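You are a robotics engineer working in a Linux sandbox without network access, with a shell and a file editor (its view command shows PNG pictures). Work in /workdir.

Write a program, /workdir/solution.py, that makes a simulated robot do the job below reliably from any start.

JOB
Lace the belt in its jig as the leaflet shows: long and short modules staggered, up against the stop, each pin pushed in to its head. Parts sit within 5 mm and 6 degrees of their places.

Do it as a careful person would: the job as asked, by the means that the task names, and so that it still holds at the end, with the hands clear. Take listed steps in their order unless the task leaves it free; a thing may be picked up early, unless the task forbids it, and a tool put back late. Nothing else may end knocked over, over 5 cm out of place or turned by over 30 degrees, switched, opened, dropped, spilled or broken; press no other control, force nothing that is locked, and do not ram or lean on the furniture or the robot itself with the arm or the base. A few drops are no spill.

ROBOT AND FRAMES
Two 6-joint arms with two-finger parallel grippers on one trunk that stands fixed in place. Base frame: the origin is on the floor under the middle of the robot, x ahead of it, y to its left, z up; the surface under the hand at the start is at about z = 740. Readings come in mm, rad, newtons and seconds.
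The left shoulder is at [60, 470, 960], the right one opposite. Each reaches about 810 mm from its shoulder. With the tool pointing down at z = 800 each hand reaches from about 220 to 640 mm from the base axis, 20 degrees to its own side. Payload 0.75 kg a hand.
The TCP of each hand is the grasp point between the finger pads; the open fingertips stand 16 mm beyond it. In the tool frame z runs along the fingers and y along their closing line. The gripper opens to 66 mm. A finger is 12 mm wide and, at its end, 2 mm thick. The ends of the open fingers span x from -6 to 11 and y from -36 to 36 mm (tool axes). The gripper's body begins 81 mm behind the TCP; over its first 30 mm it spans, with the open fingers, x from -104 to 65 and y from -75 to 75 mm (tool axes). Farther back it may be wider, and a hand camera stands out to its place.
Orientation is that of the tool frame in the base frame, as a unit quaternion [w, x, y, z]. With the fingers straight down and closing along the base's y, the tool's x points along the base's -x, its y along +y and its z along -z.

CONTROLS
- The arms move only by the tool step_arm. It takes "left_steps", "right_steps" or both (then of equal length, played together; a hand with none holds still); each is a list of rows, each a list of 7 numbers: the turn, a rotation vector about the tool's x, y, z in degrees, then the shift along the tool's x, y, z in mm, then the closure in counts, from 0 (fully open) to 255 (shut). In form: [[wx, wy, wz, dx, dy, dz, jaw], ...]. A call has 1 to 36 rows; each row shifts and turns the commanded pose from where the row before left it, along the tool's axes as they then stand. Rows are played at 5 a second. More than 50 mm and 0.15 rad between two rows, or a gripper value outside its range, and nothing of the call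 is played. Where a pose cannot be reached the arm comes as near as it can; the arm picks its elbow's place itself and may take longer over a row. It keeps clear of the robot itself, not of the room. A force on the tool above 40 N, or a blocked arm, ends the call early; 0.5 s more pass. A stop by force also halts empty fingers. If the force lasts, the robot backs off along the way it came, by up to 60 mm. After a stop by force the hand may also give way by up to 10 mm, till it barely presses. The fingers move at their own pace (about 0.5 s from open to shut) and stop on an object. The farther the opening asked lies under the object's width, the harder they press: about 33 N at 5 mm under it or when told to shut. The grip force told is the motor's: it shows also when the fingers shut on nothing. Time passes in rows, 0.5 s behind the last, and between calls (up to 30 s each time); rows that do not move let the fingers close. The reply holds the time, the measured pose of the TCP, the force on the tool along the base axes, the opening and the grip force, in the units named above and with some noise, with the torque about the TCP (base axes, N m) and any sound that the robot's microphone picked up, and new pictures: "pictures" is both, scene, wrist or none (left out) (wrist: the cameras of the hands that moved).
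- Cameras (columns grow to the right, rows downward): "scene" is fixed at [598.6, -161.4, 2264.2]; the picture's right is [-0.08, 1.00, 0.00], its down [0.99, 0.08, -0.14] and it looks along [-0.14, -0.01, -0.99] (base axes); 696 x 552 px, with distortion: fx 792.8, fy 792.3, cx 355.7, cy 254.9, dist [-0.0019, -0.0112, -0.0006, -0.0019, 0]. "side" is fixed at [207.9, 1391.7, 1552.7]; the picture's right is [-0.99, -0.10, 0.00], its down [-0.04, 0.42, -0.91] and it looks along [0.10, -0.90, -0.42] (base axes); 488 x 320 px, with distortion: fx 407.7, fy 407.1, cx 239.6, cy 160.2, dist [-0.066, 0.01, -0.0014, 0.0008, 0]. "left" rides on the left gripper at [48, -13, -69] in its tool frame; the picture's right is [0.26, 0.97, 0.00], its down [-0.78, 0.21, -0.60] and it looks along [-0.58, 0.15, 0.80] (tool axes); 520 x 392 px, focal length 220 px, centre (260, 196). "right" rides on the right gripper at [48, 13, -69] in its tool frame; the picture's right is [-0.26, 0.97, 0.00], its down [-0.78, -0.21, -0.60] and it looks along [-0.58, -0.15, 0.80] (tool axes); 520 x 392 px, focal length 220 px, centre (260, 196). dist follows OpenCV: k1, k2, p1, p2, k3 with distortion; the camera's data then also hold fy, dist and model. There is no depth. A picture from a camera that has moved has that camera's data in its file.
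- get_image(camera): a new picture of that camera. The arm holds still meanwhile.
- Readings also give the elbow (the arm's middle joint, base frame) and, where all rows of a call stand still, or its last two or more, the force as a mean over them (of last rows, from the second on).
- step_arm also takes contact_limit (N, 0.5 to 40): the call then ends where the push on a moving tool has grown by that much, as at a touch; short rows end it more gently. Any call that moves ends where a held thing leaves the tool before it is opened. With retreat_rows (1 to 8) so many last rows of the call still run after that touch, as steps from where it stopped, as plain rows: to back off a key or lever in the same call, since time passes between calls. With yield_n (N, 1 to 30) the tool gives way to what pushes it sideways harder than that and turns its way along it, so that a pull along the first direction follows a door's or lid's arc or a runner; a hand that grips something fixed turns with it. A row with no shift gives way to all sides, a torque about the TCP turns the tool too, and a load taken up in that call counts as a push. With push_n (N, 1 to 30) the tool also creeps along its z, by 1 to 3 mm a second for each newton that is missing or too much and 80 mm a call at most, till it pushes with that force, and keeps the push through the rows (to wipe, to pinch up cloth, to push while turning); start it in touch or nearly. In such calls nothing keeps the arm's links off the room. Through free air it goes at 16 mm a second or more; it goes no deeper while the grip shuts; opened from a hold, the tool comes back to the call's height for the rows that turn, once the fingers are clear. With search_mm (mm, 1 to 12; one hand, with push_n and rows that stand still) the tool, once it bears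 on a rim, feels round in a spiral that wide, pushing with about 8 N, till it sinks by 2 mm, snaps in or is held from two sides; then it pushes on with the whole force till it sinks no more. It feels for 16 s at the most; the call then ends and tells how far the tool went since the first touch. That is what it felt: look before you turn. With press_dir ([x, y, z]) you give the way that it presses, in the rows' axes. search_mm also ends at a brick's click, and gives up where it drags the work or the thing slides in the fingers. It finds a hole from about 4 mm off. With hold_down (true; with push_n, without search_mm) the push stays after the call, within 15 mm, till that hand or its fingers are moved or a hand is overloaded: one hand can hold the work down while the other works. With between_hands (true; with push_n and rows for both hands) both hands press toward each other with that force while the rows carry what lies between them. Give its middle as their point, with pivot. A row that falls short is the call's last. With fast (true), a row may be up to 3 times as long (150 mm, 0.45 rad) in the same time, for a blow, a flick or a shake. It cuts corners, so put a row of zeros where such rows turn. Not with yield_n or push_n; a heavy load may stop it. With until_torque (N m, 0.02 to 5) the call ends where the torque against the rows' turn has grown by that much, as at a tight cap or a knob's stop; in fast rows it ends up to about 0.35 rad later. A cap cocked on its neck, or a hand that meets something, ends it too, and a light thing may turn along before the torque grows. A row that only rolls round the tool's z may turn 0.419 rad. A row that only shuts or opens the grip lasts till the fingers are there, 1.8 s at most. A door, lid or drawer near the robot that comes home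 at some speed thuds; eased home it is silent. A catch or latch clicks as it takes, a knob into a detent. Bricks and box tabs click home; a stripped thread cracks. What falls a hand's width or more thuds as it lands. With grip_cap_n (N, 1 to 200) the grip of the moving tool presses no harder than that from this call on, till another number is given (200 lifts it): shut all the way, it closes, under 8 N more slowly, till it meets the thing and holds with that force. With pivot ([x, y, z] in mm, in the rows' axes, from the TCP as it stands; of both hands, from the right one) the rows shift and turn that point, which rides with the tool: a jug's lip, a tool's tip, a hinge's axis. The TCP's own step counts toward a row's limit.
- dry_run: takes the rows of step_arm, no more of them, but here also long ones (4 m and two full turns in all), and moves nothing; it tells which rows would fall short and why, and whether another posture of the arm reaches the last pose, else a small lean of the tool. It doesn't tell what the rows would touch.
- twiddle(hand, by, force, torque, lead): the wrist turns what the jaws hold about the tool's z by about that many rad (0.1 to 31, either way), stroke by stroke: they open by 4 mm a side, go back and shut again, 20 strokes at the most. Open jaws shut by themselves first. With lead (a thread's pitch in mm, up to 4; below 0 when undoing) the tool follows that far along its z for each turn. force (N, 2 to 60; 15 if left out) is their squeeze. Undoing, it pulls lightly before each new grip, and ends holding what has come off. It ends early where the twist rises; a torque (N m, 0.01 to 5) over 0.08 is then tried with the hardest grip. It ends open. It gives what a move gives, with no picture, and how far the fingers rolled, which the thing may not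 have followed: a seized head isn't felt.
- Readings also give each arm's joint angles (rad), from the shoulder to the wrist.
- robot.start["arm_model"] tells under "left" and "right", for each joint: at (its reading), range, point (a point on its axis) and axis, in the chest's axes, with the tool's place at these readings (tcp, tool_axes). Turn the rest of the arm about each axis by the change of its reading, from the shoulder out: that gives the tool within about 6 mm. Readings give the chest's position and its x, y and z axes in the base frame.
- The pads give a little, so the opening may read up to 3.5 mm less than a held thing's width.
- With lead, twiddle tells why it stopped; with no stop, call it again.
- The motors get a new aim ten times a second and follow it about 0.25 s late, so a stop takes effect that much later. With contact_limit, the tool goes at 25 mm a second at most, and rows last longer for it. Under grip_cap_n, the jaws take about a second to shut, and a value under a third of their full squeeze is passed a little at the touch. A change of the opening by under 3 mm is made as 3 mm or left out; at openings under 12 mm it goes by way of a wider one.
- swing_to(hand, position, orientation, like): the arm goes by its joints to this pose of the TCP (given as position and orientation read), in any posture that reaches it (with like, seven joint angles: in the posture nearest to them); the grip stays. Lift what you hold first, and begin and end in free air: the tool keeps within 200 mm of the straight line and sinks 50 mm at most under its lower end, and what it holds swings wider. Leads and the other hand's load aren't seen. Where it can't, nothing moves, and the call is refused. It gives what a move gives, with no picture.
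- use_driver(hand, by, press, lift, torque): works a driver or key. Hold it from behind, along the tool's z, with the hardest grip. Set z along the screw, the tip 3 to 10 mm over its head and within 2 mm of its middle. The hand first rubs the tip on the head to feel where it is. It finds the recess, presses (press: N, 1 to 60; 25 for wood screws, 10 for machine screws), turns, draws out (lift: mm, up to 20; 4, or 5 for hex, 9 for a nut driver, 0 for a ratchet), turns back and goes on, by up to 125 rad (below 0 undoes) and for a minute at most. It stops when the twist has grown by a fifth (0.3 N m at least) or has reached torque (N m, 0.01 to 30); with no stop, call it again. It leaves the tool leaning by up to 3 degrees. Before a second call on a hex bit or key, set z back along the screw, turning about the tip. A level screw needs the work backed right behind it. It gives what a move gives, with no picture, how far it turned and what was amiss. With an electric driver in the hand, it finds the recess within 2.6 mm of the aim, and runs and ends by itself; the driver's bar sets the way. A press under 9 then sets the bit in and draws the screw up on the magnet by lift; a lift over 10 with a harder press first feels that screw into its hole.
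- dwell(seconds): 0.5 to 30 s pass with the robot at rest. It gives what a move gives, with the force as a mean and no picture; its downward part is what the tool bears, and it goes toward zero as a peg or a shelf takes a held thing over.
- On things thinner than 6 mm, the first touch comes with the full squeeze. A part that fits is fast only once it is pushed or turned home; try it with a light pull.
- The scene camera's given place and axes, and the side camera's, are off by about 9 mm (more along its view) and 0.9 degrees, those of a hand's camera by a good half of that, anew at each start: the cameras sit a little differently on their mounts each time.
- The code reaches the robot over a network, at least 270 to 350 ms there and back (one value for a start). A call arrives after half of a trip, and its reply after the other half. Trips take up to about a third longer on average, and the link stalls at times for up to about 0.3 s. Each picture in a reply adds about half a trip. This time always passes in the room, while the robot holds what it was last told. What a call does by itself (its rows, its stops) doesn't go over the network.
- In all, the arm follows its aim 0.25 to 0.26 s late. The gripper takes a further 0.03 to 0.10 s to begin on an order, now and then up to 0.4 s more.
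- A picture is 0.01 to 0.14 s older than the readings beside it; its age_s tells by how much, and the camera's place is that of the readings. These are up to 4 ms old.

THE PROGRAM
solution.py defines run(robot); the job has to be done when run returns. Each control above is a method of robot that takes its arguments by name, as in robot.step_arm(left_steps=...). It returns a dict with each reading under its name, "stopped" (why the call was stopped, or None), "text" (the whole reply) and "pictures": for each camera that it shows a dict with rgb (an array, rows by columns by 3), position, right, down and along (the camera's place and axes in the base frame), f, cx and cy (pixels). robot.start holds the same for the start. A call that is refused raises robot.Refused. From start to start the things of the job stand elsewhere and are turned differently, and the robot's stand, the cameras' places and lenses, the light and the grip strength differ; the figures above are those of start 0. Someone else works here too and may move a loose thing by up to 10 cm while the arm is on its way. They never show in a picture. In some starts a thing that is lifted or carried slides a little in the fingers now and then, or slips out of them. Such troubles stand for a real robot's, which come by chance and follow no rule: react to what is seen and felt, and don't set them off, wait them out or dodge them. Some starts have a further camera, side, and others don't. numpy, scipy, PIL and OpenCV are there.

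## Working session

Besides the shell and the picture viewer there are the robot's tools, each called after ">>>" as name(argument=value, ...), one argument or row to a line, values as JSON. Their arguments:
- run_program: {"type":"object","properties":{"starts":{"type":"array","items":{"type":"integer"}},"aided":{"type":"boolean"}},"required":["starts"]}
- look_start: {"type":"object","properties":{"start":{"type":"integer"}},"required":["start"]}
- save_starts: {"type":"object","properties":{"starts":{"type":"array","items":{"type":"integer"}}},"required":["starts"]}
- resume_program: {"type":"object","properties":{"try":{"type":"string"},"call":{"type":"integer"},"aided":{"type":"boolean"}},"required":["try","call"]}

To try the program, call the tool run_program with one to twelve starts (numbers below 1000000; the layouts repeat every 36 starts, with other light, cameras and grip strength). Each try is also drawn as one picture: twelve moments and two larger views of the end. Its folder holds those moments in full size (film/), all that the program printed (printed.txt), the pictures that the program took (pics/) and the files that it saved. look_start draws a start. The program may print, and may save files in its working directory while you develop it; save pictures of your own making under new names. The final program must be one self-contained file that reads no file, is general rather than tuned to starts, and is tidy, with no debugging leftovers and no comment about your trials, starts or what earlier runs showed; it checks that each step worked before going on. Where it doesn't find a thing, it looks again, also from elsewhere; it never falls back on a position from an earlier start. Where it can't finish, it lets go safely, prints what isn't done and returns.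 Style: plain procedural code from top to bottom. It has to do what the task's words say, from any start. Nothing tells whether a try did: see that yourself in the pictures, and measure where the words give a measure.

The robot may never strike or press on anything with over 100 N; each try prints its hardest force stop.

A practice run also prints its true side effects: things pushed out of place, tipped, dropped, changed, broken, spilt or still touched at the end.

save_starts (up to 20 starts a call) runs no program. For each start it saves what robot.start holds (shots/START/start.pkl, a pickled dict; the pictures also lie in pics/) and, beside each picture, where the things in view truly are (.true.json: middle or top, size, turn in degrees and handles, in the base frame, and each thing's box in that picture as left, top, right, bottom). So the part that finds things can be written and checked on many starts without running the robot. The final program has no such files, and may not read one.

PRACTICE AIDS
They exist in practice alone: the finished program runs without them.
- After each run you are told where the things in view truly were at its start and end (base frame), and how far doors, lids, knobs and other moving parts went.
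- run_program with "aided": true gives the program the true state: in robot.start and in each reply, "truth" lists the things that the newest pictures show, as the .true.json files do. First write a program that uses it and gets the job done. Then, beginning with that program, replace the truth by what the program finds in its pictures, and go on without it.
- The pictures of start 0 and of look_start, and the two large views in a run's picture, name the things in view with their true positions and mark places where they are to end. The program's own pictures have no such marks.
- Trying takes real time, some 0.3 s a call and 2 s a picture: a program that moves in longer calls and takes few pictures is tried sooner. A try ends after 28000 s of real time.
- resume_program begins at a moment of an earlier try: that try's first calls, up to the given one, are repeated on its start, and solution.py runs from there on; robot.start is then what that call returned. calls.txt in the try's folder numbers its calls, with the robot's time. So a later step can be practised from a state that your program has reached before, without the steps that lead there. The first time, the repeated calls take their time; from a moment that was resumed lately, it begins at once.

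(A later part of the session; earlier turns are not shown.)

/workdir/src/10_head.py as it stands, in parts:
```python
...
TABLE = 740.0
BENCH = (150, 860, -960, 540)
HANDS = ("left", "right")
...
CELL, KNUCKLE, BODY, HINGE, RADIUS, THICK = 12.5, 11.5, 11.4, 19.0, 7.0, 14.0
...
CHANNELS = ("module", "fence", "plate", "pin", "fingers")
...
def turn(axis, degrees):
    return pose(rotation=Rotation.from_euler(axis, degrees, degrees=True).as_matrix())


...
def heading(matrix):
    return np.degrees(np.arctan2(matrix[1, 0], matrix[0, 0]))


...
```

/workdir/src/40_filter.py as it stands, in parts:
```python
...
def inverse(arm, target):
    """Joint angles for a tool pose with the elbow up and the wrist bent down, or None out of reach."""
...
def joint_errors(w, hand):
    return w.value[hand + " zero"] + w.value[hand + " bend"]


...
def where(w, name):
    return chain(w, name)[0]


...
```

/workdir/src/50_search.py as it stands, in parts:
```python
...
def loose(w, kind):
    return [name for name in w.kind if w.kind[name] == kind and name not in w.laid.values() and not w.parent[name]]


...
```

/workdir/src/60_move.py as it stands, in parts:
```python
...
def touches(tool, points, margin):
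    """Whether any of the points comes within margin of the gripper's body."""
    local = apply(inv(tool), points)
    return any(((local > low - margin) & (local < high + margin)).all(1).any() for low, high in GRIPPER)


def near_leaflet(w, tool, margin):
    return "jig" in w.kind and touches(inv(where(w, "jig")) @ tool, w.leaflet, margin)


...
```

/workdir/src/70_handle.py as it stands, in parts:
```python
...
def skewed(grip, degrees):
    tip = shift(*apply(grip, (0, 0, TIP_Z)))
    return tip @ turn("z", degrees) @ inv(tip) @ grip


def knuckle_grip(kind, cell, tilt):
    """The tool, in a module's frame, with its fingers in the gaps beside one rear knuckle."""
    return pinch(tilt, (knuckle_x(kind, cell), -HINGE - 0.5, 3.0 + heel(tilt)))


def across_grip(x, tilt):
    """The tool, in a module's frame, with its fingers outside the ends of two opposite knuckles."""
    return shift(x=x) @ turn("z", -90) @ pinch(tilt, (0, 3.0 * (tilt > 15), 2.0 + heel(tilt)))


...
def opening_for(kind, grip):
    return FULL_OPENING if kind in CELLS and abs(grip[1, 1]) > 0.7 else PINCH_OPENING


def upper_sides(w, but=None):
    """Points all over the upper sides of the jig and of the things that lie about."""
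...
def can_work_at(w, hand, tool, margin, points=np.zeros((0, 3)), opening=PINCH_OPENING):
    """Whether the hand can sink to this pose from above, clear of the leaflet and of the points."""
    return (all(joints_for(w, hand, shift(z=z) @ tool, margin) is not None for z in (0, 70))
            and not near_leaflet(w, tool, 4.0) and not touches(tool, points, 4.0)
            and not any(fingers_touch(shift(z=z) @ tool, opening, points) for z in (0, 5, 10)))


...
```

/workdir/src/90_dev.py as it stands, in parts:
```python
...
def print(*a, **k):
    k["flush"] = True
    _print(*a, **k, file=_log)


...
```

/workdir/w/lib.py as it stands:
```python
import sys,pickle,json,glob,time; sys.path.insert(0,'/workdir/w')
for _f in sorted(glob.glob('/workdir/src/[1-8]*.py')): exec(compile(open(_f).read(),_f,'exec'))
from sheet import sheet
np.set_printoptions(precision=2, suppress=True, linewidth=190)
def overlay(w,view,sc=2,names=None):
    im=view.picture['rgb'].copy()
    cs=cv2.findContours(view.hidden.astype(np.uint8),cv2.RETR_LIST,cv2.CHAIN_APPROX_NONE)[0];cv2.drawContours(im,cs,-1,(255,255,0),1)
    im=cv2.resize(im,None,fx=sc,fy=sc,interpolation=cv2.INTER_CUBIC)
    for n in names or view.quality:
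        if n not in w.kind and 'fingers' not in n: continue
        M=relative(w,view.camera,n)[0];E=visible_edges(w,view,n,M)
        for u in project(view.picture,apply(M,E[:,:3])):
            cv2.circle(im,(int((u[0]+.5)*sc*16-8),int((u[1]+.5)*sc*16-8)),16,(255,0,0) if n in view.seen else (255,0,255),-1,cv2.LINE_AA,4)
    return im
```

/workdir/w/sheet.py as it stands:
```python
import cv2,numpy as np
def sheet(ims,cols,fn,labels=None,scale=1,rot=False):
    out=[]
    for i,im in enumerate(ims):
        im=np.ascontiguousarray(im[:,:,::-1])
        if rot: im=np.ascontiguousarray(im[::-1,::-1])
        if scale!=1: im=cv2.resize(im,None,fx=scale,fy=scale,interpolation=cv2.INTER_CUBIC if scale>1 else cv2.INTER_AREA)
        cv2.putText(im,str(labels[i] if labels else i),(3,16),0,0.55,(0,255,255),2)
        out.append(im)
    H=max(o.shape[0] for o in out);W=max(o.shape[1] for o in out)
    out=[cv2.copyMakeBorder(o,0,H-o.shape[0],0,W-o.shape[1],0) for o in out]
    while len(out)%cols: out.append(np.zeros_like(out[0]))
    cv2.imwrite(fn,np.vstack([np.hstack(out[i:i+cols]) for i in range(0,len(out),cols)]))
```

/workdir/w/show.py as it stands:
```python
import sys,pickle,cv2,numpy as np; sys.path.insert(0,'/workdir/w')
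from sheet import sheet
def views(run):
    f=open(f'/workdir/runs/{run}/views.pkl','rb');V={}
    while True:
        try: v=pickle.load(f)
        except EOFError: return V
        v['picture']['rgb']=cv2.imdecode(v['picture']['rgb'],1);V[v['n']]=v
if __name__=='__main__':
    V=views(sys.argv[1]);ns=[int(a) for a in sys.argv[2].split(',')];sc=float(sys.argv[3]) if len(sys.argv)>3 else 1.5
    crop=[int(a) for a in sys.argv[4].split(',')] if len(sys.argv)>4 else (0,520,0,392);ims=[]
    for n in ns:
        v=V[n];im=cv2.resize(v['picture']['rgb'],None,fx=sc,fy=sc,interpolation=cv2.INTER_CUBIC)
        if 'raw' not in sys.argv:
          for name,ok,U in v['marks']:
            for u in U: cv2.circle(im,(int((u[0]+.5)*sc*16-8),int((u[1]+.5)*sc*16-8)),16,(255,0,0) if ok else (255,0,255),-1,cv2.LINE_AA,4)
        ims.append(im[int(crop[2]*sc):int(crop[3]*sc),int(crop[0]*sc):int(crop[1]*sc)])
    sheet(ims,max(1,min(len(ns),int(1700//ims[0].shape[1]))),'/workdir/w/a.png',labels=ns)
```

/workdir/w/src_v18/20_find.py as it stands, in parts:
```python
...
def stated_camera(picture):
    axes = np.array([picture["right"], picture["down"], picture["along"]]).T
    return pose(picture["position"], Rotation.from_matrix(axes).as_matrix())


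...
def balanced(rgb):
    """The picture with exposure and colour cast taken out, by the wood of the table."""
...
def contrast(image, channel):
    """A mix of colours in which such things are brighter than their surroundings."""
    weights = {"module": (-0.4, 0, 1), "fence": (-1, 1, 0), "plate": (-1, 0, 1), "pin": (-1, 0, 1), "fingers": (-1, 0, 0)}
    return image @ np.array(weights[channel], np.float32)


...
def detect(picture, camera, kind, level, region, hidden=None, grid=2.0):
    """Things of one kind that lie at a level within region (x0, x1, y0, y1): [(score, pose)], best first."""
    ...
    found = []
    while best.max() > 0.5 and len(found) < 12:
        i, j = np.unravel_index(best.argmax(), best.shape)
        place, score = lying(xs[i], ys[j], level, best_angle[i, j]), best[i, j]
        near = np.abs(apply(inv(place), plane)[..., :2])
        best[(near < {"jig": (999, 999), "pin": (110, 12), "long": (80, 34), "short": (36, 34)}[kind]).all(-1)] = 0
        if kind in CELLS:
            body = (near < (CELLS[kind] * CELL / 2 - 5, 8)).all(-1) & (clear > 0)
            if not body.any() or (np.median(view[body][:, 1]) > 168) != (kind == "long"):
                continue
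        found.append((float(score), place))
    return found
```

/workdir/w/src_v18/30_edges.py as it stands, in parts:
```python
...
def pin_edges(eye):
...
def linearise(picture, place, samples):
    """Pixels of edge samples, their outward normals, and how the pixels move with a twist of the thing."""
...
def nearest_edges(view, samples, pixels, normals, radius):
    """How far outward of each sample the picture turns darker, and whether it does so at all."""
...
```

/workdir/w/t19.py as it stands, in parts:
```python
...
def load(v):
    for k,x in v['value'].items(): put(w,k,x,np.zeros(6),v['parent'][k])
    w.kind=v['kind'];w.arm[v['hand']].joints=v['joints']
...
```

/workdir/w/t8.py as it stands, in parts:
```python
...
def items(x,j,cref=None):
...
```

View /workdir/runs/021_start7/film.png

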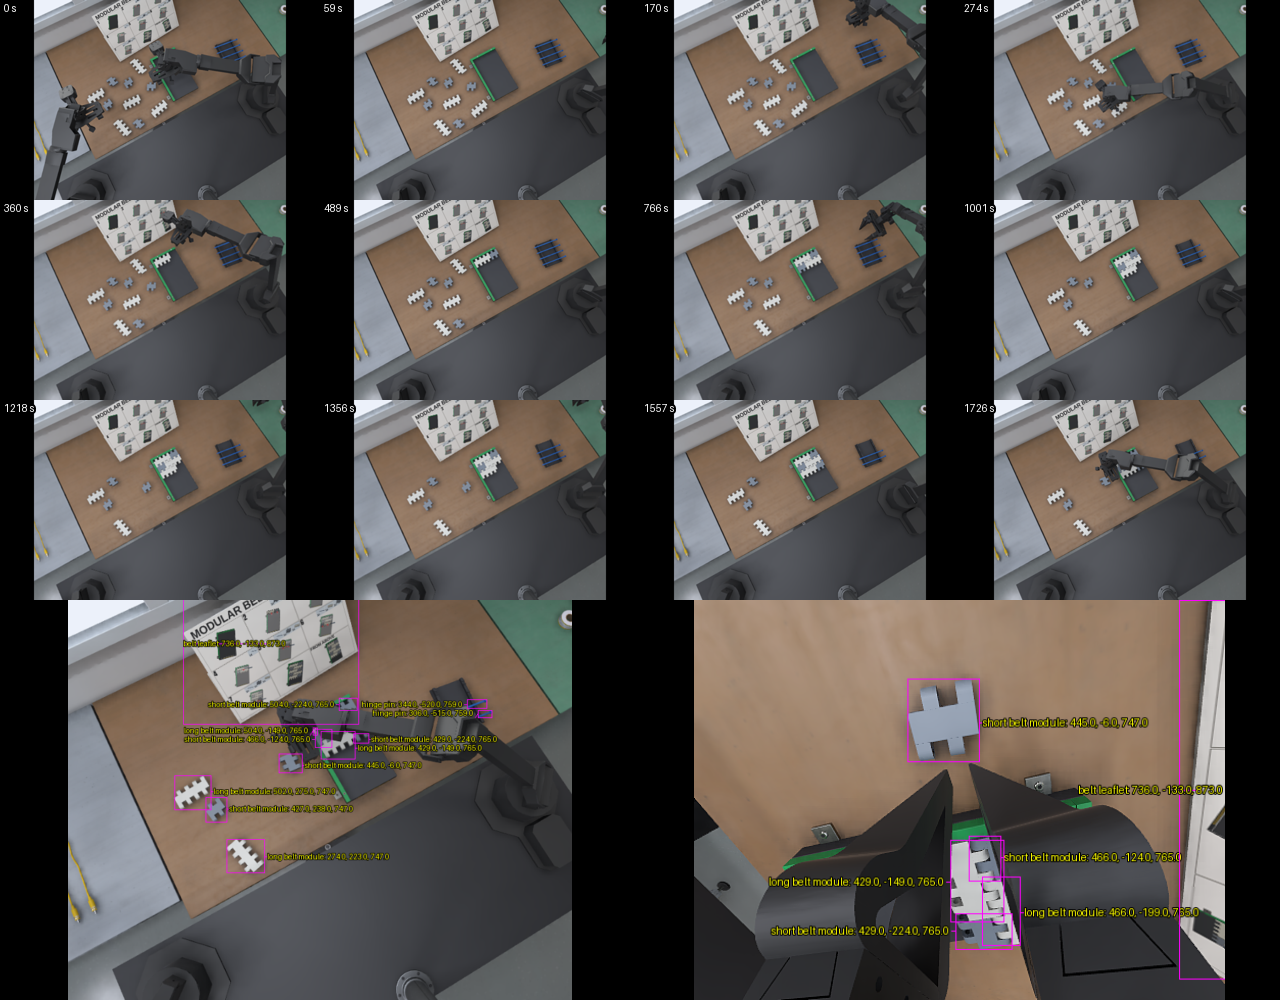

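```bash
cd /workdir && cat > w/p1.py <<'EOF'
from lib import *
from show import views
import sys
for run in sys.argv[1:]:
    V=views(run)
    for n,v in V.items():
        held=[k for k,p in v['parent'].items() if p=='right' and k in v['kind'] and v['kind'][k]=='pin']
        if not held: continue
        name=held[0]; M=inv(v['value']['right camera'])@v['value'][name]
        img=balanced(v['picture']['rgb'])
        view=SimpleNamespace(picture=v['picture'],channels=np.stack([contrast(img,c) for c in CHANNELS]))
        S=pin_edges(inv(M)[:3,3])
        px,nr,mo=linearise(v['picture'],M,S)
        off,found=nearest_edges(view,S,px,nr,5.0)
        off[~found]=np.nan
        a,b=off[:48],off[48:96]
        f=lambda x:f"{np.nanmedian(x):5.2f}" if np.isfinite(x).any() else "  nan"
        print(run[-7:],n,'front',f(a[:9]),f(b[:9]),'rear',f(a[32:40]),f(b[32:40]),'cone',f(a[40:45]),f(b[40:45]),'headside',f(a[45:48]),f(b[45:48]),'headend',f(off[96:104]),'tip',f(off[104:]),'head row',px[96:104,1].max().round(), 'inhand',v['value'][name][:3,3])
EOF
cd w && python p1.py 021_start19 021_start29 2>/dev/null | head -70
```

```text
start19 48 front -0.20  0.00 rear -0.84 -0.01 cone  0.10 -0.01 headside -0.90  0.31 headend  0.35 tip -0.08 head row 385.0 inhand [-16.22   0.06  -0.98]
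start19 49 front -0.24  0.06 rear -0.46 -0.30 cone -0.03 -0.10 headside -0.71 -0.30 headend  1.97 tip -0.15 head row 383.0 inhand [-16.22  -0.05  -0.6 ]
start19 50 front -0.15  0.04 rear -0.39 -0.13 cone  0.24  0.16 headside -1.18 -0.46 headend  3.90 tip -0.30 head row 381.0 inhand [-16.34  -0.12   0.  ]
start19 51 front -0.08  0.14 rear -0.21 -0.15 cone  0.46  0.22 headside -1.54 -0.89 headend  4.37 tip -0.54 head row 379.0 inhand [-16.49  -0.18   0.42]
start19 52 front -0.01  0.25 rear -0.22 -0.15 cone  0.42  0.29 headside -2.83 -1.20 headend -0.28 tip -0.59 head row 378.0 inhand [-16.7   -0.23   0.83]
start19 53 front -0.01  0.18 rear -0.18 -0.08 cone  0.66  0.43 headside -3.47 -2.58 headend -2.50 tip -0.19 head row 376.0 inhand [-16.88  -0.28   1.19]
start19 54 front -0.01  0.26 rear -0.16 -0.08 cone   nan   nan headside -3.42 -2.71 headend -2.22 tip   nan head row 376.0 inhand [-16.89  -0.28   1.18]
start19 91 front -0.03 -0.05 rear -0.99  0.19 cone  0.24  0.01 headside -1.09  0.66 headend  1.38 tip -0.17 head row 386.0 inhand [-16.81   0.13  -1.35]
start19 92 front -0.08  0.31 rear -0.80  0.21 cone  0.16 -0.01 headside -1.51  0.29 headend  3.83 tip -0.42 head row 383.0 inhand [-16.88  -0.    -0.64]
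start19 93 front -0.09  0.28 rear -0.50 -0.00 cone  0.39  0.28 headside -2.20 -0.12 headend -1.44 tip -0.49 head row 381.0 inhand [-16.88  -0.1   -0.05]
start19 94 front -0.01  0.27 rear -0.39 -0.00 cone  0.30  0.08 headside -2.68 -0.92 headend -3.89 tip -0.52 head row 379.0 inhand [-17.14  -0.18   0.36]
start19 95 front  0.06  0.39 rear -0.36  0.04 cone   nan  4.84 headside -3.44 -3.02 headend -3.76 tip -1.19 head row 379.0 inhand [-17.14  -0.18   0.37]
start19 132 front -0.17 -0.27 rear -0.82 -0.08 cone  0.28  0.13 headside -0.81  0.24 headend  0.57 tip -0.36 head row 385.0 inhand [-15.43   0.09  -1.03]
start19 133 front -0.09 -0.19 rear -0.46 -0.02 cone  0.45  0.47 headside -1.11 -0.05 headend  3.00 tip -0.50 head row 382.0 inhand [-15.65  -0.01  -0.42]
start19 134 front -0.04 -0.29 rear -0.37 -0.04 cone  0.37  0.54 headside -1.45 -0.54 headend  4.19 tip -0.51 head row 380.0 inhand [-15.6   -0.09   0.19]
start19 135 front -0.03 -0.10 rear -0.33 -0.07 cone  0.43  0.54 headside -3.28 -0.90 headend -1.10 tip -0.58 head row 378.0 inhand [-15.81  -0.15   0.6 ]
start19 136 front  0.01 -0.24 rear -0.25 -0.09 cone  0.45  0.69 headside -3.80 -3.86 headend -2.85 tip -0.40 head row 376.0 inhand [-15.97  -0.19   0.99]
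start19 137 front -0.01 -0.14 rear -0.22 -0.03 cone  0.41  0.76 headside -3.76 -3.64 headend -2.23 tip -0.37 head row 376.0 inhand [-16.12  -0.24   1.23]
start19 138 front  0.00 -0.26 rear -0.10 -0.12 cone  0.28  0.67 headside -3.73 -3.88 headend -1.35 tip -0.30 head row 375.0 inhand [-16.13  -0.27   1.41]
start19 139 front  0.02 -0.14 rear -0.18 -0.05 cone  0.53  0.68 headside -4.11 -4.03 headend -0.29 tip -0.43 head row 374.0 inhand [-16.34  -0.32   1.64]
start19 140 front  0.03 -0.26 rear -0.04 -0.03 cone  0.25  0.44 headside -4.48 -4.05 headend  1.10 tip -0.32 head row 372.0 inhand [-16.45  -0.35   1.93]
start19 141 front  0.06 -0.09 rear -0.03  0.02 cone  0.52  0.48 headside -4.44 -4.02 headend  1.07 tip -0.19 head row 372.0 inhand [-16.6   -0.37   1.99]
start19 142 front  0.03 -0.21 rear -0.05  0.05 cone  0.50  0.52 headside -4.21 -4.13 headend  1.89 tip -0.39 head row 371.0 inhand [-16.58  -0.39   2.25]
start19 143 front  0.01 -0.07 rear  0.04  0.02 cone  0.40  0.69 headside -4.32 -4.23 headend  1.78 tip -0.25 head row 371.0 inhand [-16.64  -0.42   2.35]
start19 144 front  0.04 -0.04 rear  0.04  0.07 cone  0.50  0.80 headside -4.14 -4.09 headend  2.25 tip -0.23 head row 370.0 inhand [-16.66  -0.44   2.42]
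start19 145 front  0.04 -0.16 rear  0.02  0.03 cone  0.56  0.58 headside -4.08 -4.25 headend  2.88 tip -0.42 head row 369.0 inhand [-16.71  -0.46   2.63]
start19 150 front -0.03  0.08 rear -0.53 -0.17 cone  0.51  0.06 headside -1.40  0.31 headend  1.57 tip -0.10 head row 343.0 inhand [-22.46  -0.31   6.56]
start19 151 front -0.23  0.01 rear -0.31 -0.07 cone  0.47 -0.03 headside -2.22 -1.09 headend  4.20 tip -0.40 head row 340.0 inhand [-22.51  -0.4    7.52]
start19 152 front -0.24  0.12 rear -0.40  0.01 cone  0.12 -0.06 headside -3.03 -2.39 headend -1.51 tip -0.50 head row 338.0 inhand [-22.61  -0.46   8.21]
start19 153 front -0.09  0.16 rear -0.26  0.05 cone  0.31  0.29 headside -3.61 -3.20 headend  0.17 tip -0.37 head row 335.0 inhand [-22.86  -0.52   8.83]
start19 154 front -0.29  0.27 rear -0.15 -0.12 cone   nan   nan headside -3.55 -3.42 headend  0.18 tip   nan head row 335.0 inhand [-22.86  -0.52   8.84]
start29 42 front -0.42 -0.07 rear -0.12 -0.37 cone -0.01 -0.13 headside -2.64  0.11 headend  1.37 tip -0.45 head row 390.0 inhand [-17.48  -0.19  -0.19]
start29 43 front -0.36 -0.01 rear -0.16 -0.48 cone -0.07 -0.27 headside -1.88  0.39 headend  1.87 tip -0.26 head row 389.0 inhand [-17.38  -0.25   0.28]
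start29 44 front -0.24 -0.10 rear -0.31 -0.13 cone  0.09  0.02 headside -2.50 -0.65 headend  3.09 tip -0.98 head row 387.0 inhand [-17.27  -0.3    0.95]
start29 45 front -0.21 -0.05 rear -0.38 -0.06 cone  0.15 -0.12 headside -2.76 -1.05 headend  3.49 tip -0.54 head row 386.0 inhand [-17.22  -0.34   1.39]
start29 46 front -0.06 -0.01 rear -0.34 -0.08 cone  0.23 -0.01 headside -2.76 -0.71 headend -1.89 tip -0.62 head row 385.0 inhand [-17.21  -0.37   1.73]
start29 47 front -0.05 -0.05 rear -0.34 -0.09 cone  0.02  0.04 headside -2.56 -2.31 headend -2.08 tip -0.41 head row 384.0 inhand [-17.12  -0.39   2.02]
start29 48 front -0.02 -0.15 rear -0.38 -0.08 cone   nan   nan headside -2.57 -1.42 headend  1.70 tip   nan head row 384.0 inhand [-17.12  -0.39   2.02]
start29 72 front -0.19 -0.34 rear -0.41 -0.30 cone -0.05  0.00 headside -2.86  0.01 headend -0.16 tip -0.59 head row 392.0 inhand [-16.64  -0.07  -0.54]
start29 73 front -0.13 -0.22 rear -0.63 -0.31 cone -0.24  0.05 headside -2.34  0.02 headend -0.38 tip -0.34 head row 392.0 inhand [-16.47  -0.11  -0.2 ]
start29 74 front -0.09 -0.32 rear -0.48 -0.27 cone -0.32  0.11 headside -2.53  0.39 headend  0.95 tip -0.80 head row 390.0 inhand [-16.29  -0.15   0.3 ]
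start29 75 front -0.05 -0.30 rear -0.57 -0.05 cone -0.33 -0.11 headside -2.56  0.49 headend  1.81 tip -0.06 head row 389.0 inhand [-16.32  -0.2    0.71]
start29 76 front  0.01 -0.25 rear -0.57 -0.02 cone -0.34 -0.07 headside -2.29  0.29 headend  2.41 tip -0.83 head row 388.0 inhand [-16.31  -0.23   1.04]
start29 77 front -0.23 -0.25 rear -0.43 -0.19 cone   nan   nan headside -2.14  0.21 headend  2.40 tip  5.37 head row 388.0 inhand [-16.31  -0.23   1.04]
start29 107 front -0.04 -0.21 rear -0.46 -0.33 cone  0.12  0.20 headside -2.75  0.11 headend -0.57 tip -0.37 head row 391.0 inhand [-16.41  -0.07  -0.8 ]
start29 108 front -0.16 -0.09 rear -0.47 -0.26 cone  0.14  0.04 headside -2.45 -0.05 headend -0.06 tip -0.22 head row 391.0 inhand [-16.3   -0.12  -0.35]
start29 109 front  0.01 -0.11 rear -0.49 -0.01 cone -0.18  0.43 headside -2.35  0.51 headend  2.46 tip -0.58 head row 388.0 inhand [-16.32  -0.18   0.33]
start29 110 front -0.18 -0.02 rear -0.64  0.05 cone -0.19  0.45 headside -2.63  0.40 headend  3.01 tip -0.62 head row 387.0 inhand [-16.28  -0.22   0.8 ]
start29 111 front -0.18  0.02 rear -0.54  0.03 cone -0.03  0.51 headside -2.37  0.06 headend  3.42 tip -0.45 head row 386.0 inhand [-16.26  -0.27   1.19]
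start29 112 front -0.07  0.03 rear -0.43 -0.09 cone -0.19  0.37 headside -2.36 -0.22 headend  3.35 tip -0.48 head row 385.0 inhand [-16.17  -0.31   1.46]
start29 113 front -0.07  0.06 rear -0.37 -0.06 cone -0.31  0.45 headside -2.38 -0.43 headend  3.53 tip -0.32 head row 385.0 inhand [-16.13  -0.34   1.66]
start29 114 front -0.19  0.21 rear -0.18 -0.32 cone -0.37  0.45 headside -2.35 -0.54 headend  3.25 tip -0.84 head row 384.0 inhand [-16.12  -0.35   1.77]
start29 115 front -0.11  0.26 rear -0.34 -0.10 cone -0.26  0.50 headside -2.28 -0.51 headend  3.58 tip -0.42 head row 384.0 inhand [-16.11  -0.37   1.89]
start29 116 front -0.05  0.10 rear -0.35 -0.08 cone -0.19  0.52 headside -2.85 -0.50 headend -0.02 tip -0.42 head row 384.0 inhand [-16.06  -0.39   2.03]
start29 117 front -0.13  0.29 rear -0.34 -0.23 cone -0.34  0.43 headside -2.34 -1.64 headend -1.57 tip -0.64 head row 383.0 inhand [-16.02  -0.4    2.13]
start29 118 front -0.07  0.21 rear -0.35 -0.18 cone -0.33  0.45 headside -2.74 -0.69 headend -3.06 tip -0.34 head row 383.0 inhand [-16.03  -0.41   2.21]
start29 119 front -0.15  0.27 rear -0.23 -0.27 cone -0.31  0.43 headside -3.82 -2.27 headend -2.34 tip -0.60 head row 383.0 inhand [-16.    -0.42   2.29]
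start29 120 front -0.07  0.14 rear -0.29 -0.09 cone -0.25  0.49 headside -3.74 -1.56 headend -3.33 tip -0.39 head row 383.0 inhand [-16.02  -0.43   2.38]
start29 121 front -0.18  0.29 rear -0.18 -0.31 cone -0.33  0.41 headside -4.39 -2.26 headend -3.39 tip -0.40 head row 382.0 inhand [-16.07  -0.43   2.44]
start29 126 front -0.21 -0.09 rear -0.80 -0.28 cone -0.17  0.23 headside -3.49 -0.16 headend -0.44 tip -0.88 head row 352.0 inhand [-21.48  -0.28   6.39]
start29 127 front -0.15 -0.06 rear -0.81 -0.17 cone -0.12  0.20 headside -3.65 -0.03 headend  0.42 tip -0.92 head row 351.0 inhand [-21.42  -0.32   6.82]
start29 128 front -0.20 -0.01 rear -1.00 -0.05 cone  0.15  0.33 headside -3.69 -2.08 headend  1.14 tip -0.96 head row 350.0 inhand [-21.38  -0.37   7.21]
start29 129 front -0.33 -0.03 rear -0.86  0.01 cone -0.12  0.35 headside -3.53  0.24 headend  2.07 tip -0.97 head row 349.0 inhand [-21.45  -0.43   7.56]
start29 130 front -0.19  0.08 rear -0.74 -0.05 cone   nan   nan headside -3.26  0.38 headend  2.10 tip   nan head row 349.0 inhand [-21.45  -0.43   7.56]
```

```bash
cd /workdir && sed -n '259,338p' runs/021_start3/log.txt | grep -v width | cut -c1-190
```

```text
== pin (1,) call 668 t=0 cpu=100
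  look 173 c672 r locate/size_up pin 3 at [ 428.2 -521.1  758.4] -100.5 slope 1.0 o=65.6 | p3=100 p1=100 p2=100
  look 174 c674 r locate/size_up pin 3 at [ 428.3 -521.   758.3] -100.5 slope 1.0 o=65.6 | p3=100 p2=100 p1=100
  take right pin 3 [ 428.3 -521.   758.3] -100 half 0 tip [-24.4  -0.   -6.4] tilt 30 close 90
  look 175 c678 r locate/take pin 3 at [ 428.4 -521.1  758.3] -100.5 slope 1.0 o=20.2 | p3=100 p1=100 p2=100
  look 176 c680 r locate/take pin 3 at [ 428.4 -521.1  758.3] -100.4 slope 1.1 o=20.2 | p3=100 p1=100 p2=100
  look 177 c684 r check_load/take pin 3 in jig [349.7 -88.1  43.6   0.   -1.1 -10.6] hand [-17.9  -0.1  -0.3] o=4.8 | p3=100 p1=100 p2=100
  look 178 c686 r check_load/thread pin 3 in jig [157.8 -81.6  31.1   0.   -1.2  -0.1] hand [-17.8  -0.1   0. ] o=4.8 | p3=100 jig=96 s5=89 l4=96
  look 179 c688 r check_load/thread pin 3 in jig [156.  -82.7   5.8   0.1  -1.5   0.1] hand [-17.8  -0.2   0.4] o=4.8 | p3=100 jig=95 s5=88
  look 180 c691 r check_load/thread pin 3 in jig [152.2 -82.3   6.9   0.5  -0.9   0.2] hand [-17.9  -0.2   0.8] o=4.8 | p3=100 jig=98 s5=90
  look 181 c698 r check_load/thread pin 3 in jig [152.7 -82.6   6.3   0.6  -1.    0.3] hand [-17.9  -0.3   1.2] o=4.8 | p3=100 jig=97 s5=87
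  look 182 c704 r check_load/thread pin 3 in jig [151.8 -82.3   7.1   0.4  -0.7   0.2] hand [-18.   -0.3   1.4] o=4.8 | p3=100 jig=98 s5=87
  LAG 14.7 to go
  look 183 c707 r check_load/thread pin 3 in jig [155.2 -79.6   6.2   0.1  -1.3  -0.3] hand [-18.   -0.4   1.6] o=4.8 | p3=100 jig=95 s5=90
  look 184 c710 r check_load/thread pin 3 in jig [151.  -81.7   6.5  -0.1  -0.9   0.1] hand [-18.1  -0.4   1.8] o=4.8 | p3=100 jig=96 s5=93
  look 185 c712 r check_load/thread pin 3 in jig [150.8 -81.7   6.4  -0.1  -0.9   0.1] hand [-18.1  -0.4   1.9] o=4.8 | p3=100 jig=96 s5=90
  look 186 c715 r thread/lace_pin pin 3 in jig [133.3 -77.5   7.8   0.3  -1.4  -0.8] hand [-18.1  -0.4   1.9] o=4.8 | jig=93 s5=95 s2=96 l4=97
  LAG 30.3 to go
  look 187 c718 r check_load/thread pin 3 in jig [156.3 -83.1   7.8   0.1  -0.7  -0.5] hand [-18.   -0.4   2.2] o=4.8 | p3=100 jig=95 s5=100
  look 188 c720 r check_load/thread pin 3 in jig [151.9 -85.8   8.4  -0.1  -0.4   0.1] hand [-18.1  -0.4   2.4] o=4.8 | p3=100 jig=96 s5=94
  look 189 c723 r thread/lace_pin pin 3 in jig [132.9 -84.1   6.4  -0.1  -1.7  -0.6] hand [-18.   -0.4   2.4] o=4.8 | p3=100 jig=96 s5=93 l4=100
  look 190 c729 r standing_out/g  o=39.8 | jig=96 s5=100 l4=97 s2=93 l2=100
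  out 1 0.0
Mishap: pin 2 is not in to its head.
== pin (1,) call 730 t=1530.2 cpu=103
  look 191 c733 r standing_out/g  o=39.8 | jig=97 s5=97 l4=98 s2=100 l2=98
  out 1 0.0
  search ['pin'] missing [0] {'pin 1': [393.0, -515.0], 'pin 2': [507.0, -539.0], 'pin 3': [443.0, -287.0]}
  look 192 c739 r locate/size_up pin 1 at [ 392.8 -513.6  758. ] -100.5 slope 0.7 o=65.8 | p1=100
  look 193 c741 r locate/size_up pin 1 at [ 393.1 -514.7  757.9] -100.7 slope 1.2 o=65.8 | p1=100 p2=100
  take right pin 1 [ 393.1 -514.7  757.9] -101 half 0 tip [-24.4  -0.   -6.4] tilt 30 close 90
  look 194 c745 r locate/take pin 1 at [ 393.3 -514.7  757.9] -100.9 slope 1.2 o=20.1 | p1=100 p2=95
  look 195 c747 r locate/take pin 1 at [ 393.2 -514.6  757.9] -100.9 slope 1.2 o=20.1 | p1=100 p2=96
  look 196 c752 r check_load/take pin 1 in jig [ 342.4 -122.5   44.6   -0.2   -0.8  -11.2] hand [-17.3  -0.1  -0.3] o=4.8 | p1=100 p2=97
  look 197 c754 r check_load/thread pin 1 in jig [159.2 -97.5  29.6  -0.2  -1.2   0.5] hand [-17.2  -0.1  -0.2] o=4.8 | p1=100 jig=96 p3=100 s5=96
  look 198 c756 r check_load/thread pin 1 in jig [157.6 -92.4   7.4   0.4  -1.5  -0.5] hand [-17.   -0.2   0.2] o=4.8 | p1=100 jig=91 p3=71 s5=87
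  look 199 c759 r check_load/thread pin 1 in jig [150.7 -94.7   6.7   0.6  -1.9   0.2] hand [-17.   -0.2   0.4] o=4.8 | p1=100 jig=92 p3=100 s5=91
  look 200 c762 r thread/lace_pin pin 1 in jig [128.9 -93.3   5.6   0.   -1.4   0.1] hand [-17.   -0.2   0.4] o=4.8 | jig=89 p3!24 s5=93 s2=84 l4=95
  look 201 c768 r standing_out/g  o=39.8 | jig=91 s5=90 l4=95 s2=93 p3!24 l2=95
  out 1 103.8
  LAG 55.5 to go
  look 202 c778 r standing_out/g  o=39.8 | jig=95 s5!45 l4=50 s2=93 p3!67 l2=80
  out 1 88.2
  look 203 c793 r standing_out/g  o=39.6 | jig=90 s5=53 l4!43 s2=92 p3!29 l2=77
  out 1 43.4
  look 204 c804 r standing_out/g  o=40.0 | jig=92 s5!59 s2=93 l4!44 p3!6 l2=68
  out 1 7.0
  look 205 c811 r standing_out/g  o=40.0 | jig=92 s5!62 s2=92 l4!38 p3!8 l2=68
  out 1 0.0
Mishap: pin 2 is not in to its head.
== pin (1,) call 812 t=1724.9 cpu=117
  look 206 c815 r standing_out/g  o=40.0 | jig=94 s5!62 l4!43 s2=91 p3!9 l2=67
  out 1 0.0
  search ['pin'] missing [1] {'pin 1': [507.0, -537.0], 'pin 2': [438.0, -233.0]}
  look 207 c840 r locate/size_up pin 2 at [ 435.8 -229.4  766.4] -60.4 slope -8.7 o=66.0 | p2=80 jig=92 s5!16 l4!45 l2=76
  look 208 c842 r locate/size_up pin 2 at [ 435.6 -230.3  767.4] -60.2 slope -10.0 o=66.0 | p2=93 jig=98 l4=61 s2=91 l2=84 s5!28
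  take right pin 2 [ 435.6 -230.3  767.4] -60 half 0 tip [-24.3  -0.   -1.6] tilt 20 close 90
  look 209 c846 r locate/take pin 2 at [ 435.7 -230.1  767.4] -60.1 slope -9.8 o=20.2 | p2=86 jig=97 l4!38 s5=61 l2=80
  look 210 c848 r locate/take pin 2 at [ 435.5 -230.   767.1] -60.1 slope -9.7 o=20.2 | p2=90 jig=98 l4!36 s5=54 l2=73
Mishap: the fingers do not get down beside pin 2.
== pin (1,) call 855 t=1923.6 cpu=210
  look 211 c858 r standing_out/g  o=39.1 | jig=94 p2!18 s5=57 l4!40 s2=96 l2=80
  out 1 9.6
  look 212 c866 r standing_out/g  o=40.0 | jig=98 p2!2 s5!16 l4!43 s2=95 l2!18
  out 1 7.6
  look 213 c875 r standing_out/g  o=40.0 | jig=95 p2!3 s5!12 s2=93 l4!47 l2!19
  out 1 2.2
   belt 0L[-0.8  0.5  0.1] 0R[-1.2 -3.8  3. ] 1L[-0.8  1.1  0. ] 1R[-1.7 -0.3  0.1] 2L[-0.7 -4.2 -0. ] 2R[ 10.5 -13.6  22.5]
```

```bash
cd /workdir && python w/show.py 021_start3 185,186,188,189,190,199,201,202 1.3 100,420,0,300 raw
```

```text
(no output)
```

View /workdir/w/a.png

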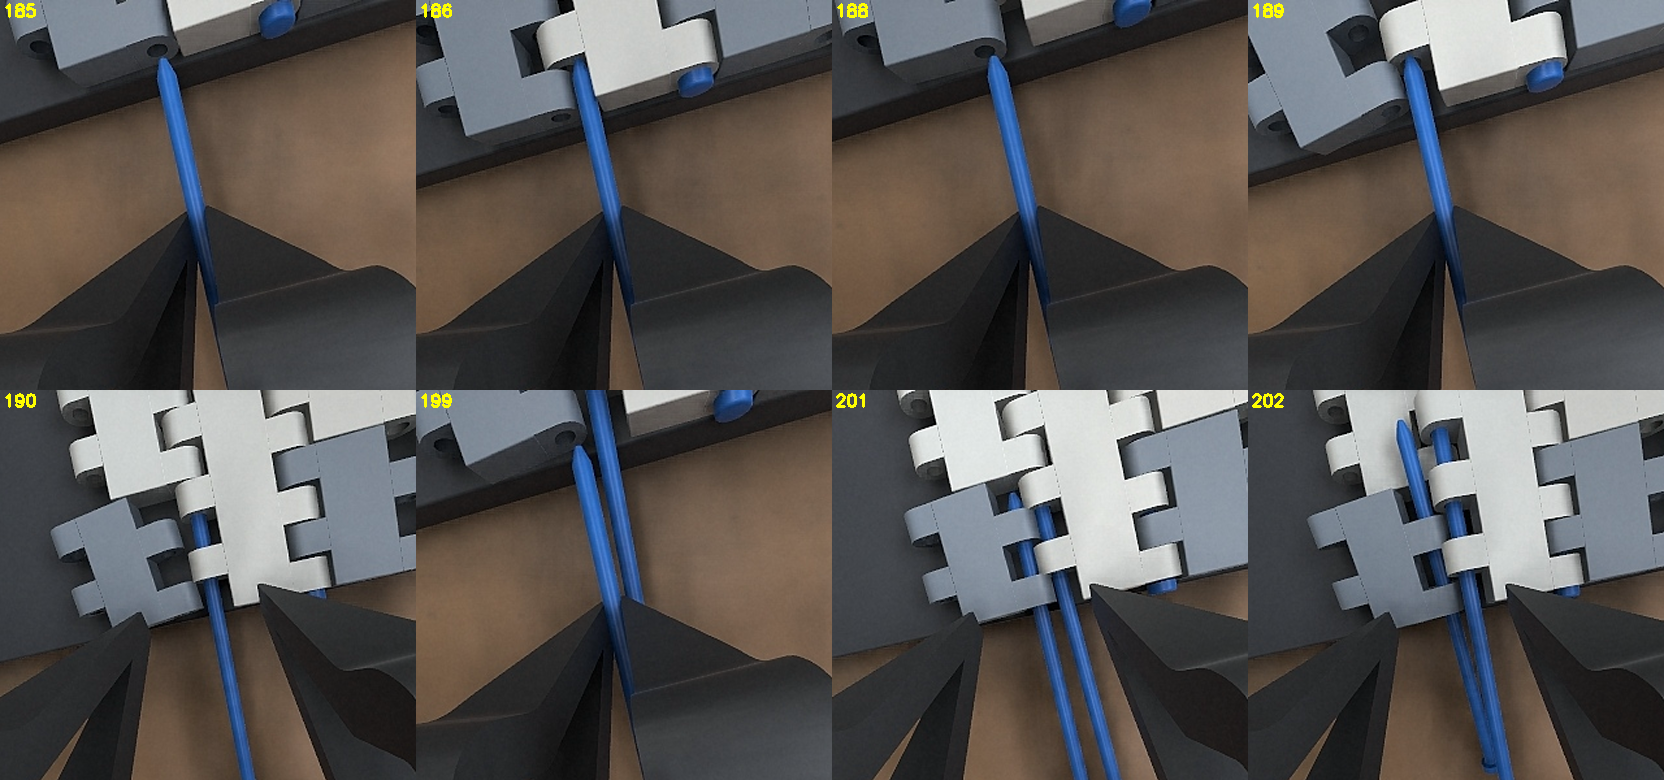

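```bash
cd /workdir && cat w/t32.py; cat > w/p2.py <<'EOF'
from lib import *
for run,st in (('021_start19',683),('021_start29',561)):
    import glob
    fs=sorted(glob.glob(f'/workdir/runs/{run}/state_*.pkl'),key=lambda f:int(f.split('_')[-1][:-4]))
    w=SimpleNamespace(**pickle.load(open(fs[-1],'rb'))[0])
    name=loose(w,'short')[0]; place=where(w,name); print(run,name,place[:3,3],heading(place),[joint_errors(w,h)*1e3 for h in HANDS], w.arm['left'].limits.T)
    pts=upper_sides(w)
    for hand in HANDS:
      for half in (0,180):
        for label,gs in (('k',[(c,t,s,skewed(knuckle_grip('short',c,t),s)) for c,t,s in product((0,2),(28,35,38),(0,-10,10,-20,20))]),('a',[(x,t,s,skewed(across_grip(x,t),s)) for (x,s),t in product(((0,0),(0,13),(-CELL,0),(-CELL,-13)),(28,35,38))])):
            for c,t,s,g in gs:
                tool=place@turn('z',half)@g
                j=inverse(w.arm[hand],tool)
                if j is not None: print(hand,half,label,c,t,s,j-joint_errors(w,hand),near_leaflet(w,tool,4),touches(tool,pts,4),can_work_at(w,hand,tool,0.02,pts,opening_for('short',g)))
EOF
cd w && python p2.py
```

```text
exec(open('/workdir/w/lib.py').read())
J=pickle.load(open('w/jigs2.pkl','rb'))
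J.update({s:(np.array(p,float),0) for s,p in {2:(530,-200),4:(530,-150),8:(530,-300),10:(530,-150),12:(585,-250),18:(530,-150),20:(530,-200),21:(585,-200),24:(530,-150),34:(530,-150),35:(530,-250)}.items()})
LOG=[]
def take(w,hand,name,half,grip):
    j=joints_for(w,hand,where(w,name)@turn('z',half)@grip,0)
    t=np.degrees(np.arccos(-grip[2,2]));c=wrap(heading(grip@turn('z',90)),180)
    if w.kind[name]=='pin': LOG.append(f'p{t:.0f}' if t<29 else 'p')
    else: LOG.append(hand[0] if t<25 and abs(c)<1 else f"[{hand[0]} t{t:.0f} c{c:.0f} {j[1]:.2f}]")
    w.tmp=name
def move(w,hand,tools,*a,**k): w.goal=tools[-1]@w.value[w.tmp]
def release(w,hand,level): put(w,w.tmp,lying(*w.goal[:2,3],740,heading(w.goal)),np.zeros(6));LOG.append('>')
park=travel=check_load=lambda *a:None
def search(*a): raise Exception('search')
_fs=free_spots
def free_spots(*a):
    r=_fs(*a);LOG.append(f'({len(r)//2})' if len(r)<60 else '');return r
for s in eval(sys.argv[1]):
    t0=time.time();LOG.clear()
    st=pickle.load(open(f'shots/{s}/start.pkl','rb'));w=new_world(SimpleNamespace(start=st))
    e=float(sys.argv[2])
    for h in HANDS: w.value[h+' zero']=np.array([0,-abs(e)*.5,0,0,0,e])
    put(w,'jig',lying(*J[s][0],758,-90),np.zeros(6));w.kind['jig']='jig'
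    v=new_view(w,'scene',st['pictures']['scene']);find_leaflet(w,v)
    for i,t in enumerate(json.load(open(f'shots/{s}/pics/000_scene.true.json'))['things']):
        k={'long':'long','short':'short','hinge':'pin'}.get(t['name'].split()[0])
        if k: put(w,f'{k} {i}',lying(*t['centre'][:2],758.8 if k=='pin' else 740,t['yaw']),np.zeros(6));w.kind[f'{k} {i}']=k
    try:
      for r in range(5):
        for sd in(0,1):
            k,p=slot(r,sd);n=fetch_module(w,k,grip_for(w,r,sd));put(w,n,where(w,'jig')@p,np.zeros(6));w.laid[r,sd]=n
        if r: del w.kind[fetch_pin(w,r-1)];w.laced.add(r-1)
        LOG.append(' ')
    except Exception as t: LOG.append(f' FAIL {t} {[(where(w,n)[:2,3].round().tolist(),round(heading(where(w,n)))) for n in loose(w,"pin" if "pin" in str(t) else k)]}')
    print(s,J[s][0].round(),''.join(LOG),f'{time.time()-t0:.0f}s',flush=True)
    if len(sys.argv)>3:
      name=w.laid.get((4,1)) or loose(w,'short')[0];P=where(w,name);pts=upper_sides(w)
      print(apply(where(w,'jig'),w.leaflet[::28][[0,-1]]))
      for hand,half,(lab,g) in product(HANDS,(0,180),[(f'k{c} {t} {k}',skewed(knuckle_grip('short',c,t),k)) for c in (0,2) for t in (20,28,35) for k in (-20,0,20)]+[(f'a{x} {t} {k}',skewed(across_grip(x,t),k)) for x,k in ((0,0),(0,13),(-CELL,0),(-CELL,-13)) for t in (20,24,28,35,40)]):
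        tool=P@turn('z',half)@g;j=inverse(w.arm[hand],tool)
        if j is not None: print(hand,half,lab,j-joint_errors(w,hand),'leaf',[m for m in (0,5,10,15,20) if not near_leaflet(w,tool,m)][-1:],'body',touches(tool,pts,4),'fing',fingers_touch(tool,opening_for('short',g),pts))
021_start19 short 5 [680.63 113.73 740.01] -58.93514919596825 [array([  -9.85,   58.95, -103.  ,  -50.79,  101.5 ,  -36.18]), array([ -3.96,  11.23, -12.72, -64.36,   5.3 , -66.46])] [[-3.05 -1.82  0.03 -3.05 -1.83 -3.05]
 [ 3.05  1.22  3.11  3.05  2.2   3.05]]
left 0 k 0 38 -20 [ 0.69  1.24  0.61 -0.56  0.87 -1.97] False False False
left 0 a 0 35 13 [0.48 1.25 0.56 0.32 0.7  2.71] False False False
left 0 a 0 38 13 [0.47 1.18 0.72 0.39 0.57 2.64] False False True
left 0 a -12.5 38 0 [0.41 1.22 0.66 0.57 0.72 2.29] False False False
021_start29 short 3 [ 685.91 -150.86  740.  ] -145.13223316984863 [array([-5.68, -6.92, 10.54, -0.07,  3.17, 45.11]), array([  2.29,  -0.68,   0.99,   7.11, -15.23,  66.84])] [[-3.05 -1.82  0.03 -3.05 -1.83 -3.05]
 [ 3.05  1.22  3.11  3.05  2.2   3.05]]
right 180 a 0 35 0 [0.44 1.17 0.75 0.16 0.64 2.81] True False False
right 180 a 0 38 0 [0.44 1.14 0.84 0.2  0.53 2.76] True False False
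right 180 a 0 35 13 [0.4  1.23 0.63 0.36 0.77 2.43] True False False
right 180 a 0 38 13 [0.39 1.19 0.74 0.44 0.67 2.35] True False False
right 180 a -12.5 28 0 [0.44 1.21 0.62 0.1  0.84 2.86] True False False
right 180 a -12.5 35 0 [0.44 1.11 0.88 0.18 0.57 2.78] True False False
right 180 a -12.5 38 0 [0.43 1.08 0.96 0.23 0.47 2.72] True False False
right 180 a -12.5 28 -13 [ 0.48  1.2   0.63 -0.07  0.83 -3.07] False False False
right 180 a -12.5 35 -13 [ 0.49  1.1   0.89 -0.13  0.56 -3.02] False False False
right 180 a -12.5 38 -13 [ 0.49  1.08  0.97 -0.16  0.46 -2.98] False False True
```

```bash
cd /workdir && cat > w/p3.py <<'EOF'
from lib import *
import glob
w=SimpleNamespace(**pickle.load(open('/workdir/runs/021_start7/state_37.pkl','rb'))[0])
for f in ('010','014'):
    pic=json.load(open(f'/workdir/runs/021_start7/pics/{f}_scene.json')); pic['rgb']=cv2.imread(f'/workdir/runs/021_start7/pics/{f}_scene.png')[...,::-1].copy()
    print({k:v for k,v in pic.items() if k!='rgb'})
    t=time.time()
    for kind in ('short','long'):
        print(kind,[(round(s,2),p[:2,3].round().tolist(),round(heading(p))) for s,p in detect(pic,stated_camera(pic),kind,TABLE,BENCH)])
    print(time.time()-t)
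cv2.imwrite('/workdir/w/a.png',cv2.resize(balanced(pic['rgb']).clip(0,255).astype(np.uint8)[120:420,100:400,::-1],None,fx=3,fy=3,interpolation=cv2.INTER_CUBIC))
EOF
cd w && python p3.py
```

```text
{'position': [144.1, 53.3, 1838.6], 'right': [-0.4766, -0.8791, 0.0], 'down': [-0.8625, 0.4676, -0.1936], 'along': [0.1702, -0.0923, -0.9811], 'f': 541.3, 'cx': 355.7, 'cy': 254.9, 'fy': 541.0, 'dist': [-0.0019, -0.0112, -0.0006, -0.0019, 0], 'model': 'radial', 'age_s': 0.058}
short [(0.92, [476.0, 96.0], -85), (0.91, [526.0, 174.0], -170)]
long [(0.94, [264.0, 238.0], -165), (0.94, [260.0, 12.0], -80), (0.93, [492.0, 292.0], -85), (0.93, [536.0, 2.0], -170), (0.91, [366.0, 130.0], -95), (0.51, [264.0, 156.0], -165)]
7.054145097732544
{'position': [144.1, 53.3, 1838.6], 'right': [-0.4766, -0.8791, 0.0], 'down': [-0.8625, 0.4676, -0.1936], 'along': [0.1702, -0.0923, -0.9811], 'f': 541.3, 'cx': 355.7, 'cy': 254.9, 'fy': 541.0, 'dist': [-0.0019, -0.0112, -0.0006, -0.0019, 0], 'model': 'radial', 'age_s': 0.112}
short [(0.92, [476.0, 96.0], -85), (0.91, [526.0, 174.0], -170)]
long [(0.94, [264.0, 238.0], -165), (0.94, [260.0, 12.0], -80), (0.93, [492.0, 292.0], -85), (0.93, [536.0, 2.0], -170), (0.92, [366.0, 130.0], -95)]
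6.92289400100708
```

View /workdir/w/a.png

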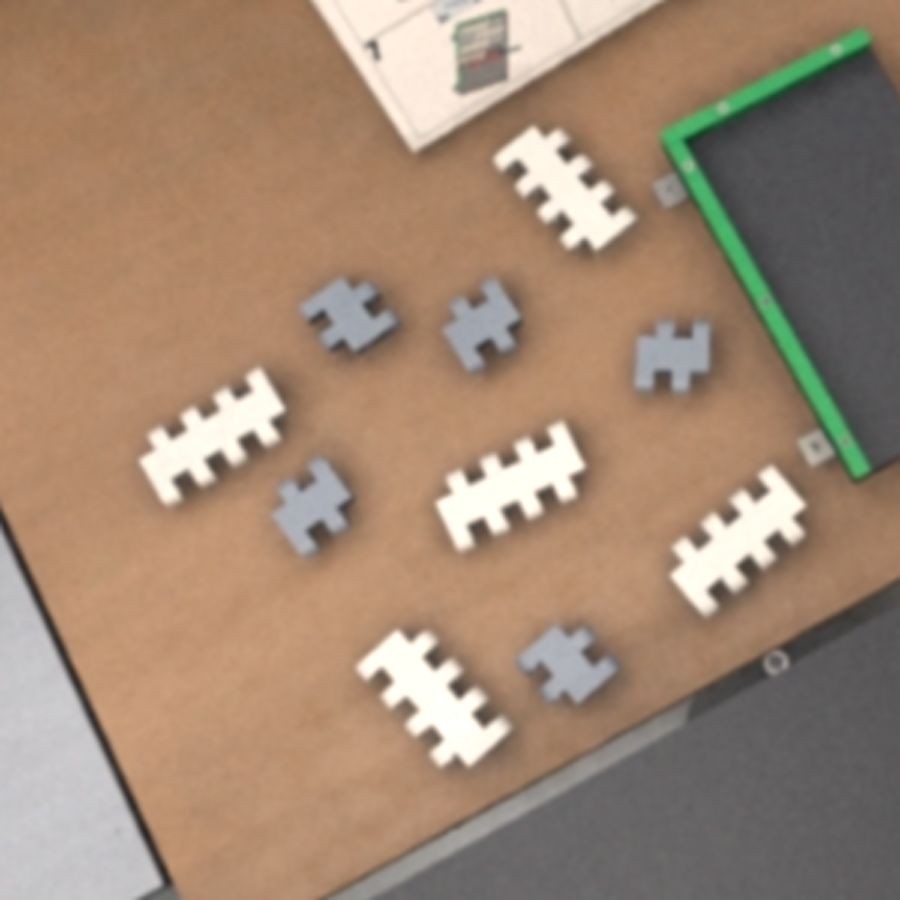

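```bash
cd /workdir && cat > w/p4.py <<'EOF'
from lib import *
src=open('/workdir/src/20_find.py').read()
src=src.replace("            if not body.any()","            if body.any(): print('   ',kind,round(float(score),2),place[:2,3],np.median(view[body],axis=0))\n            if not body.any()")
exec(src)
pic=json.load(open(f'/workdir/runs/021_start7/pics/014_scene.json')); pic['rgb']=cv2.imread(f'/workdir/runs/021_start7/pics/014_scene.png')[...,::-1].copy()
detect(pic,stated_camera(pic),'short',TABLE,(150,700,-300,400))
EOF
cd w && python p4.py; ls ../shots | tr '\n' ' '
```

```text
    short 0.92 [476.  96.] [161.97 166.89 175.09]
    short 0.92 [394.  -8.] [163.82 169.09 176.64]
    short 0.92 [242. 150.] [176.37 178.67 186.36]
    short 0.91 [526. 174.] [162.08 166.95 174.9 ]
    short 0.91 [418. 254.] [173.74 177.12 185.28]
    short 0.81 [494. 266.] [262.5  251.89 238.95]
    short 0.8 [266. -12.] [263.37 252.28 238.48]
    short 0.8 [510.  -2.] [260.99 250.2  235.95]
    short 0.8 [560.   8.] [257.87 246.25 232.07]
    short 0.8 [256.  38.] [264.57 253.23 239.43]
    short 0.8 [240. 232.] [275.57 263.84 249.07]
    short 0.8 [288. 244.] [273.17 261.78 247.36]
    short 0.79 [364. 104.] [270.61 259.21 244.91]
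    short 0.79 [490. 316.] [261.9  250.9  237.45]
    short 0.77 [366. 156.] [270.22 259.13 244.83]
0 1 10 11 12 13 14 15 16 17 18 19 2 20 21 22 23 24 25 26 27 28 29 3 30 31 32 33 34 35 4 5 6 7 8 9 
```

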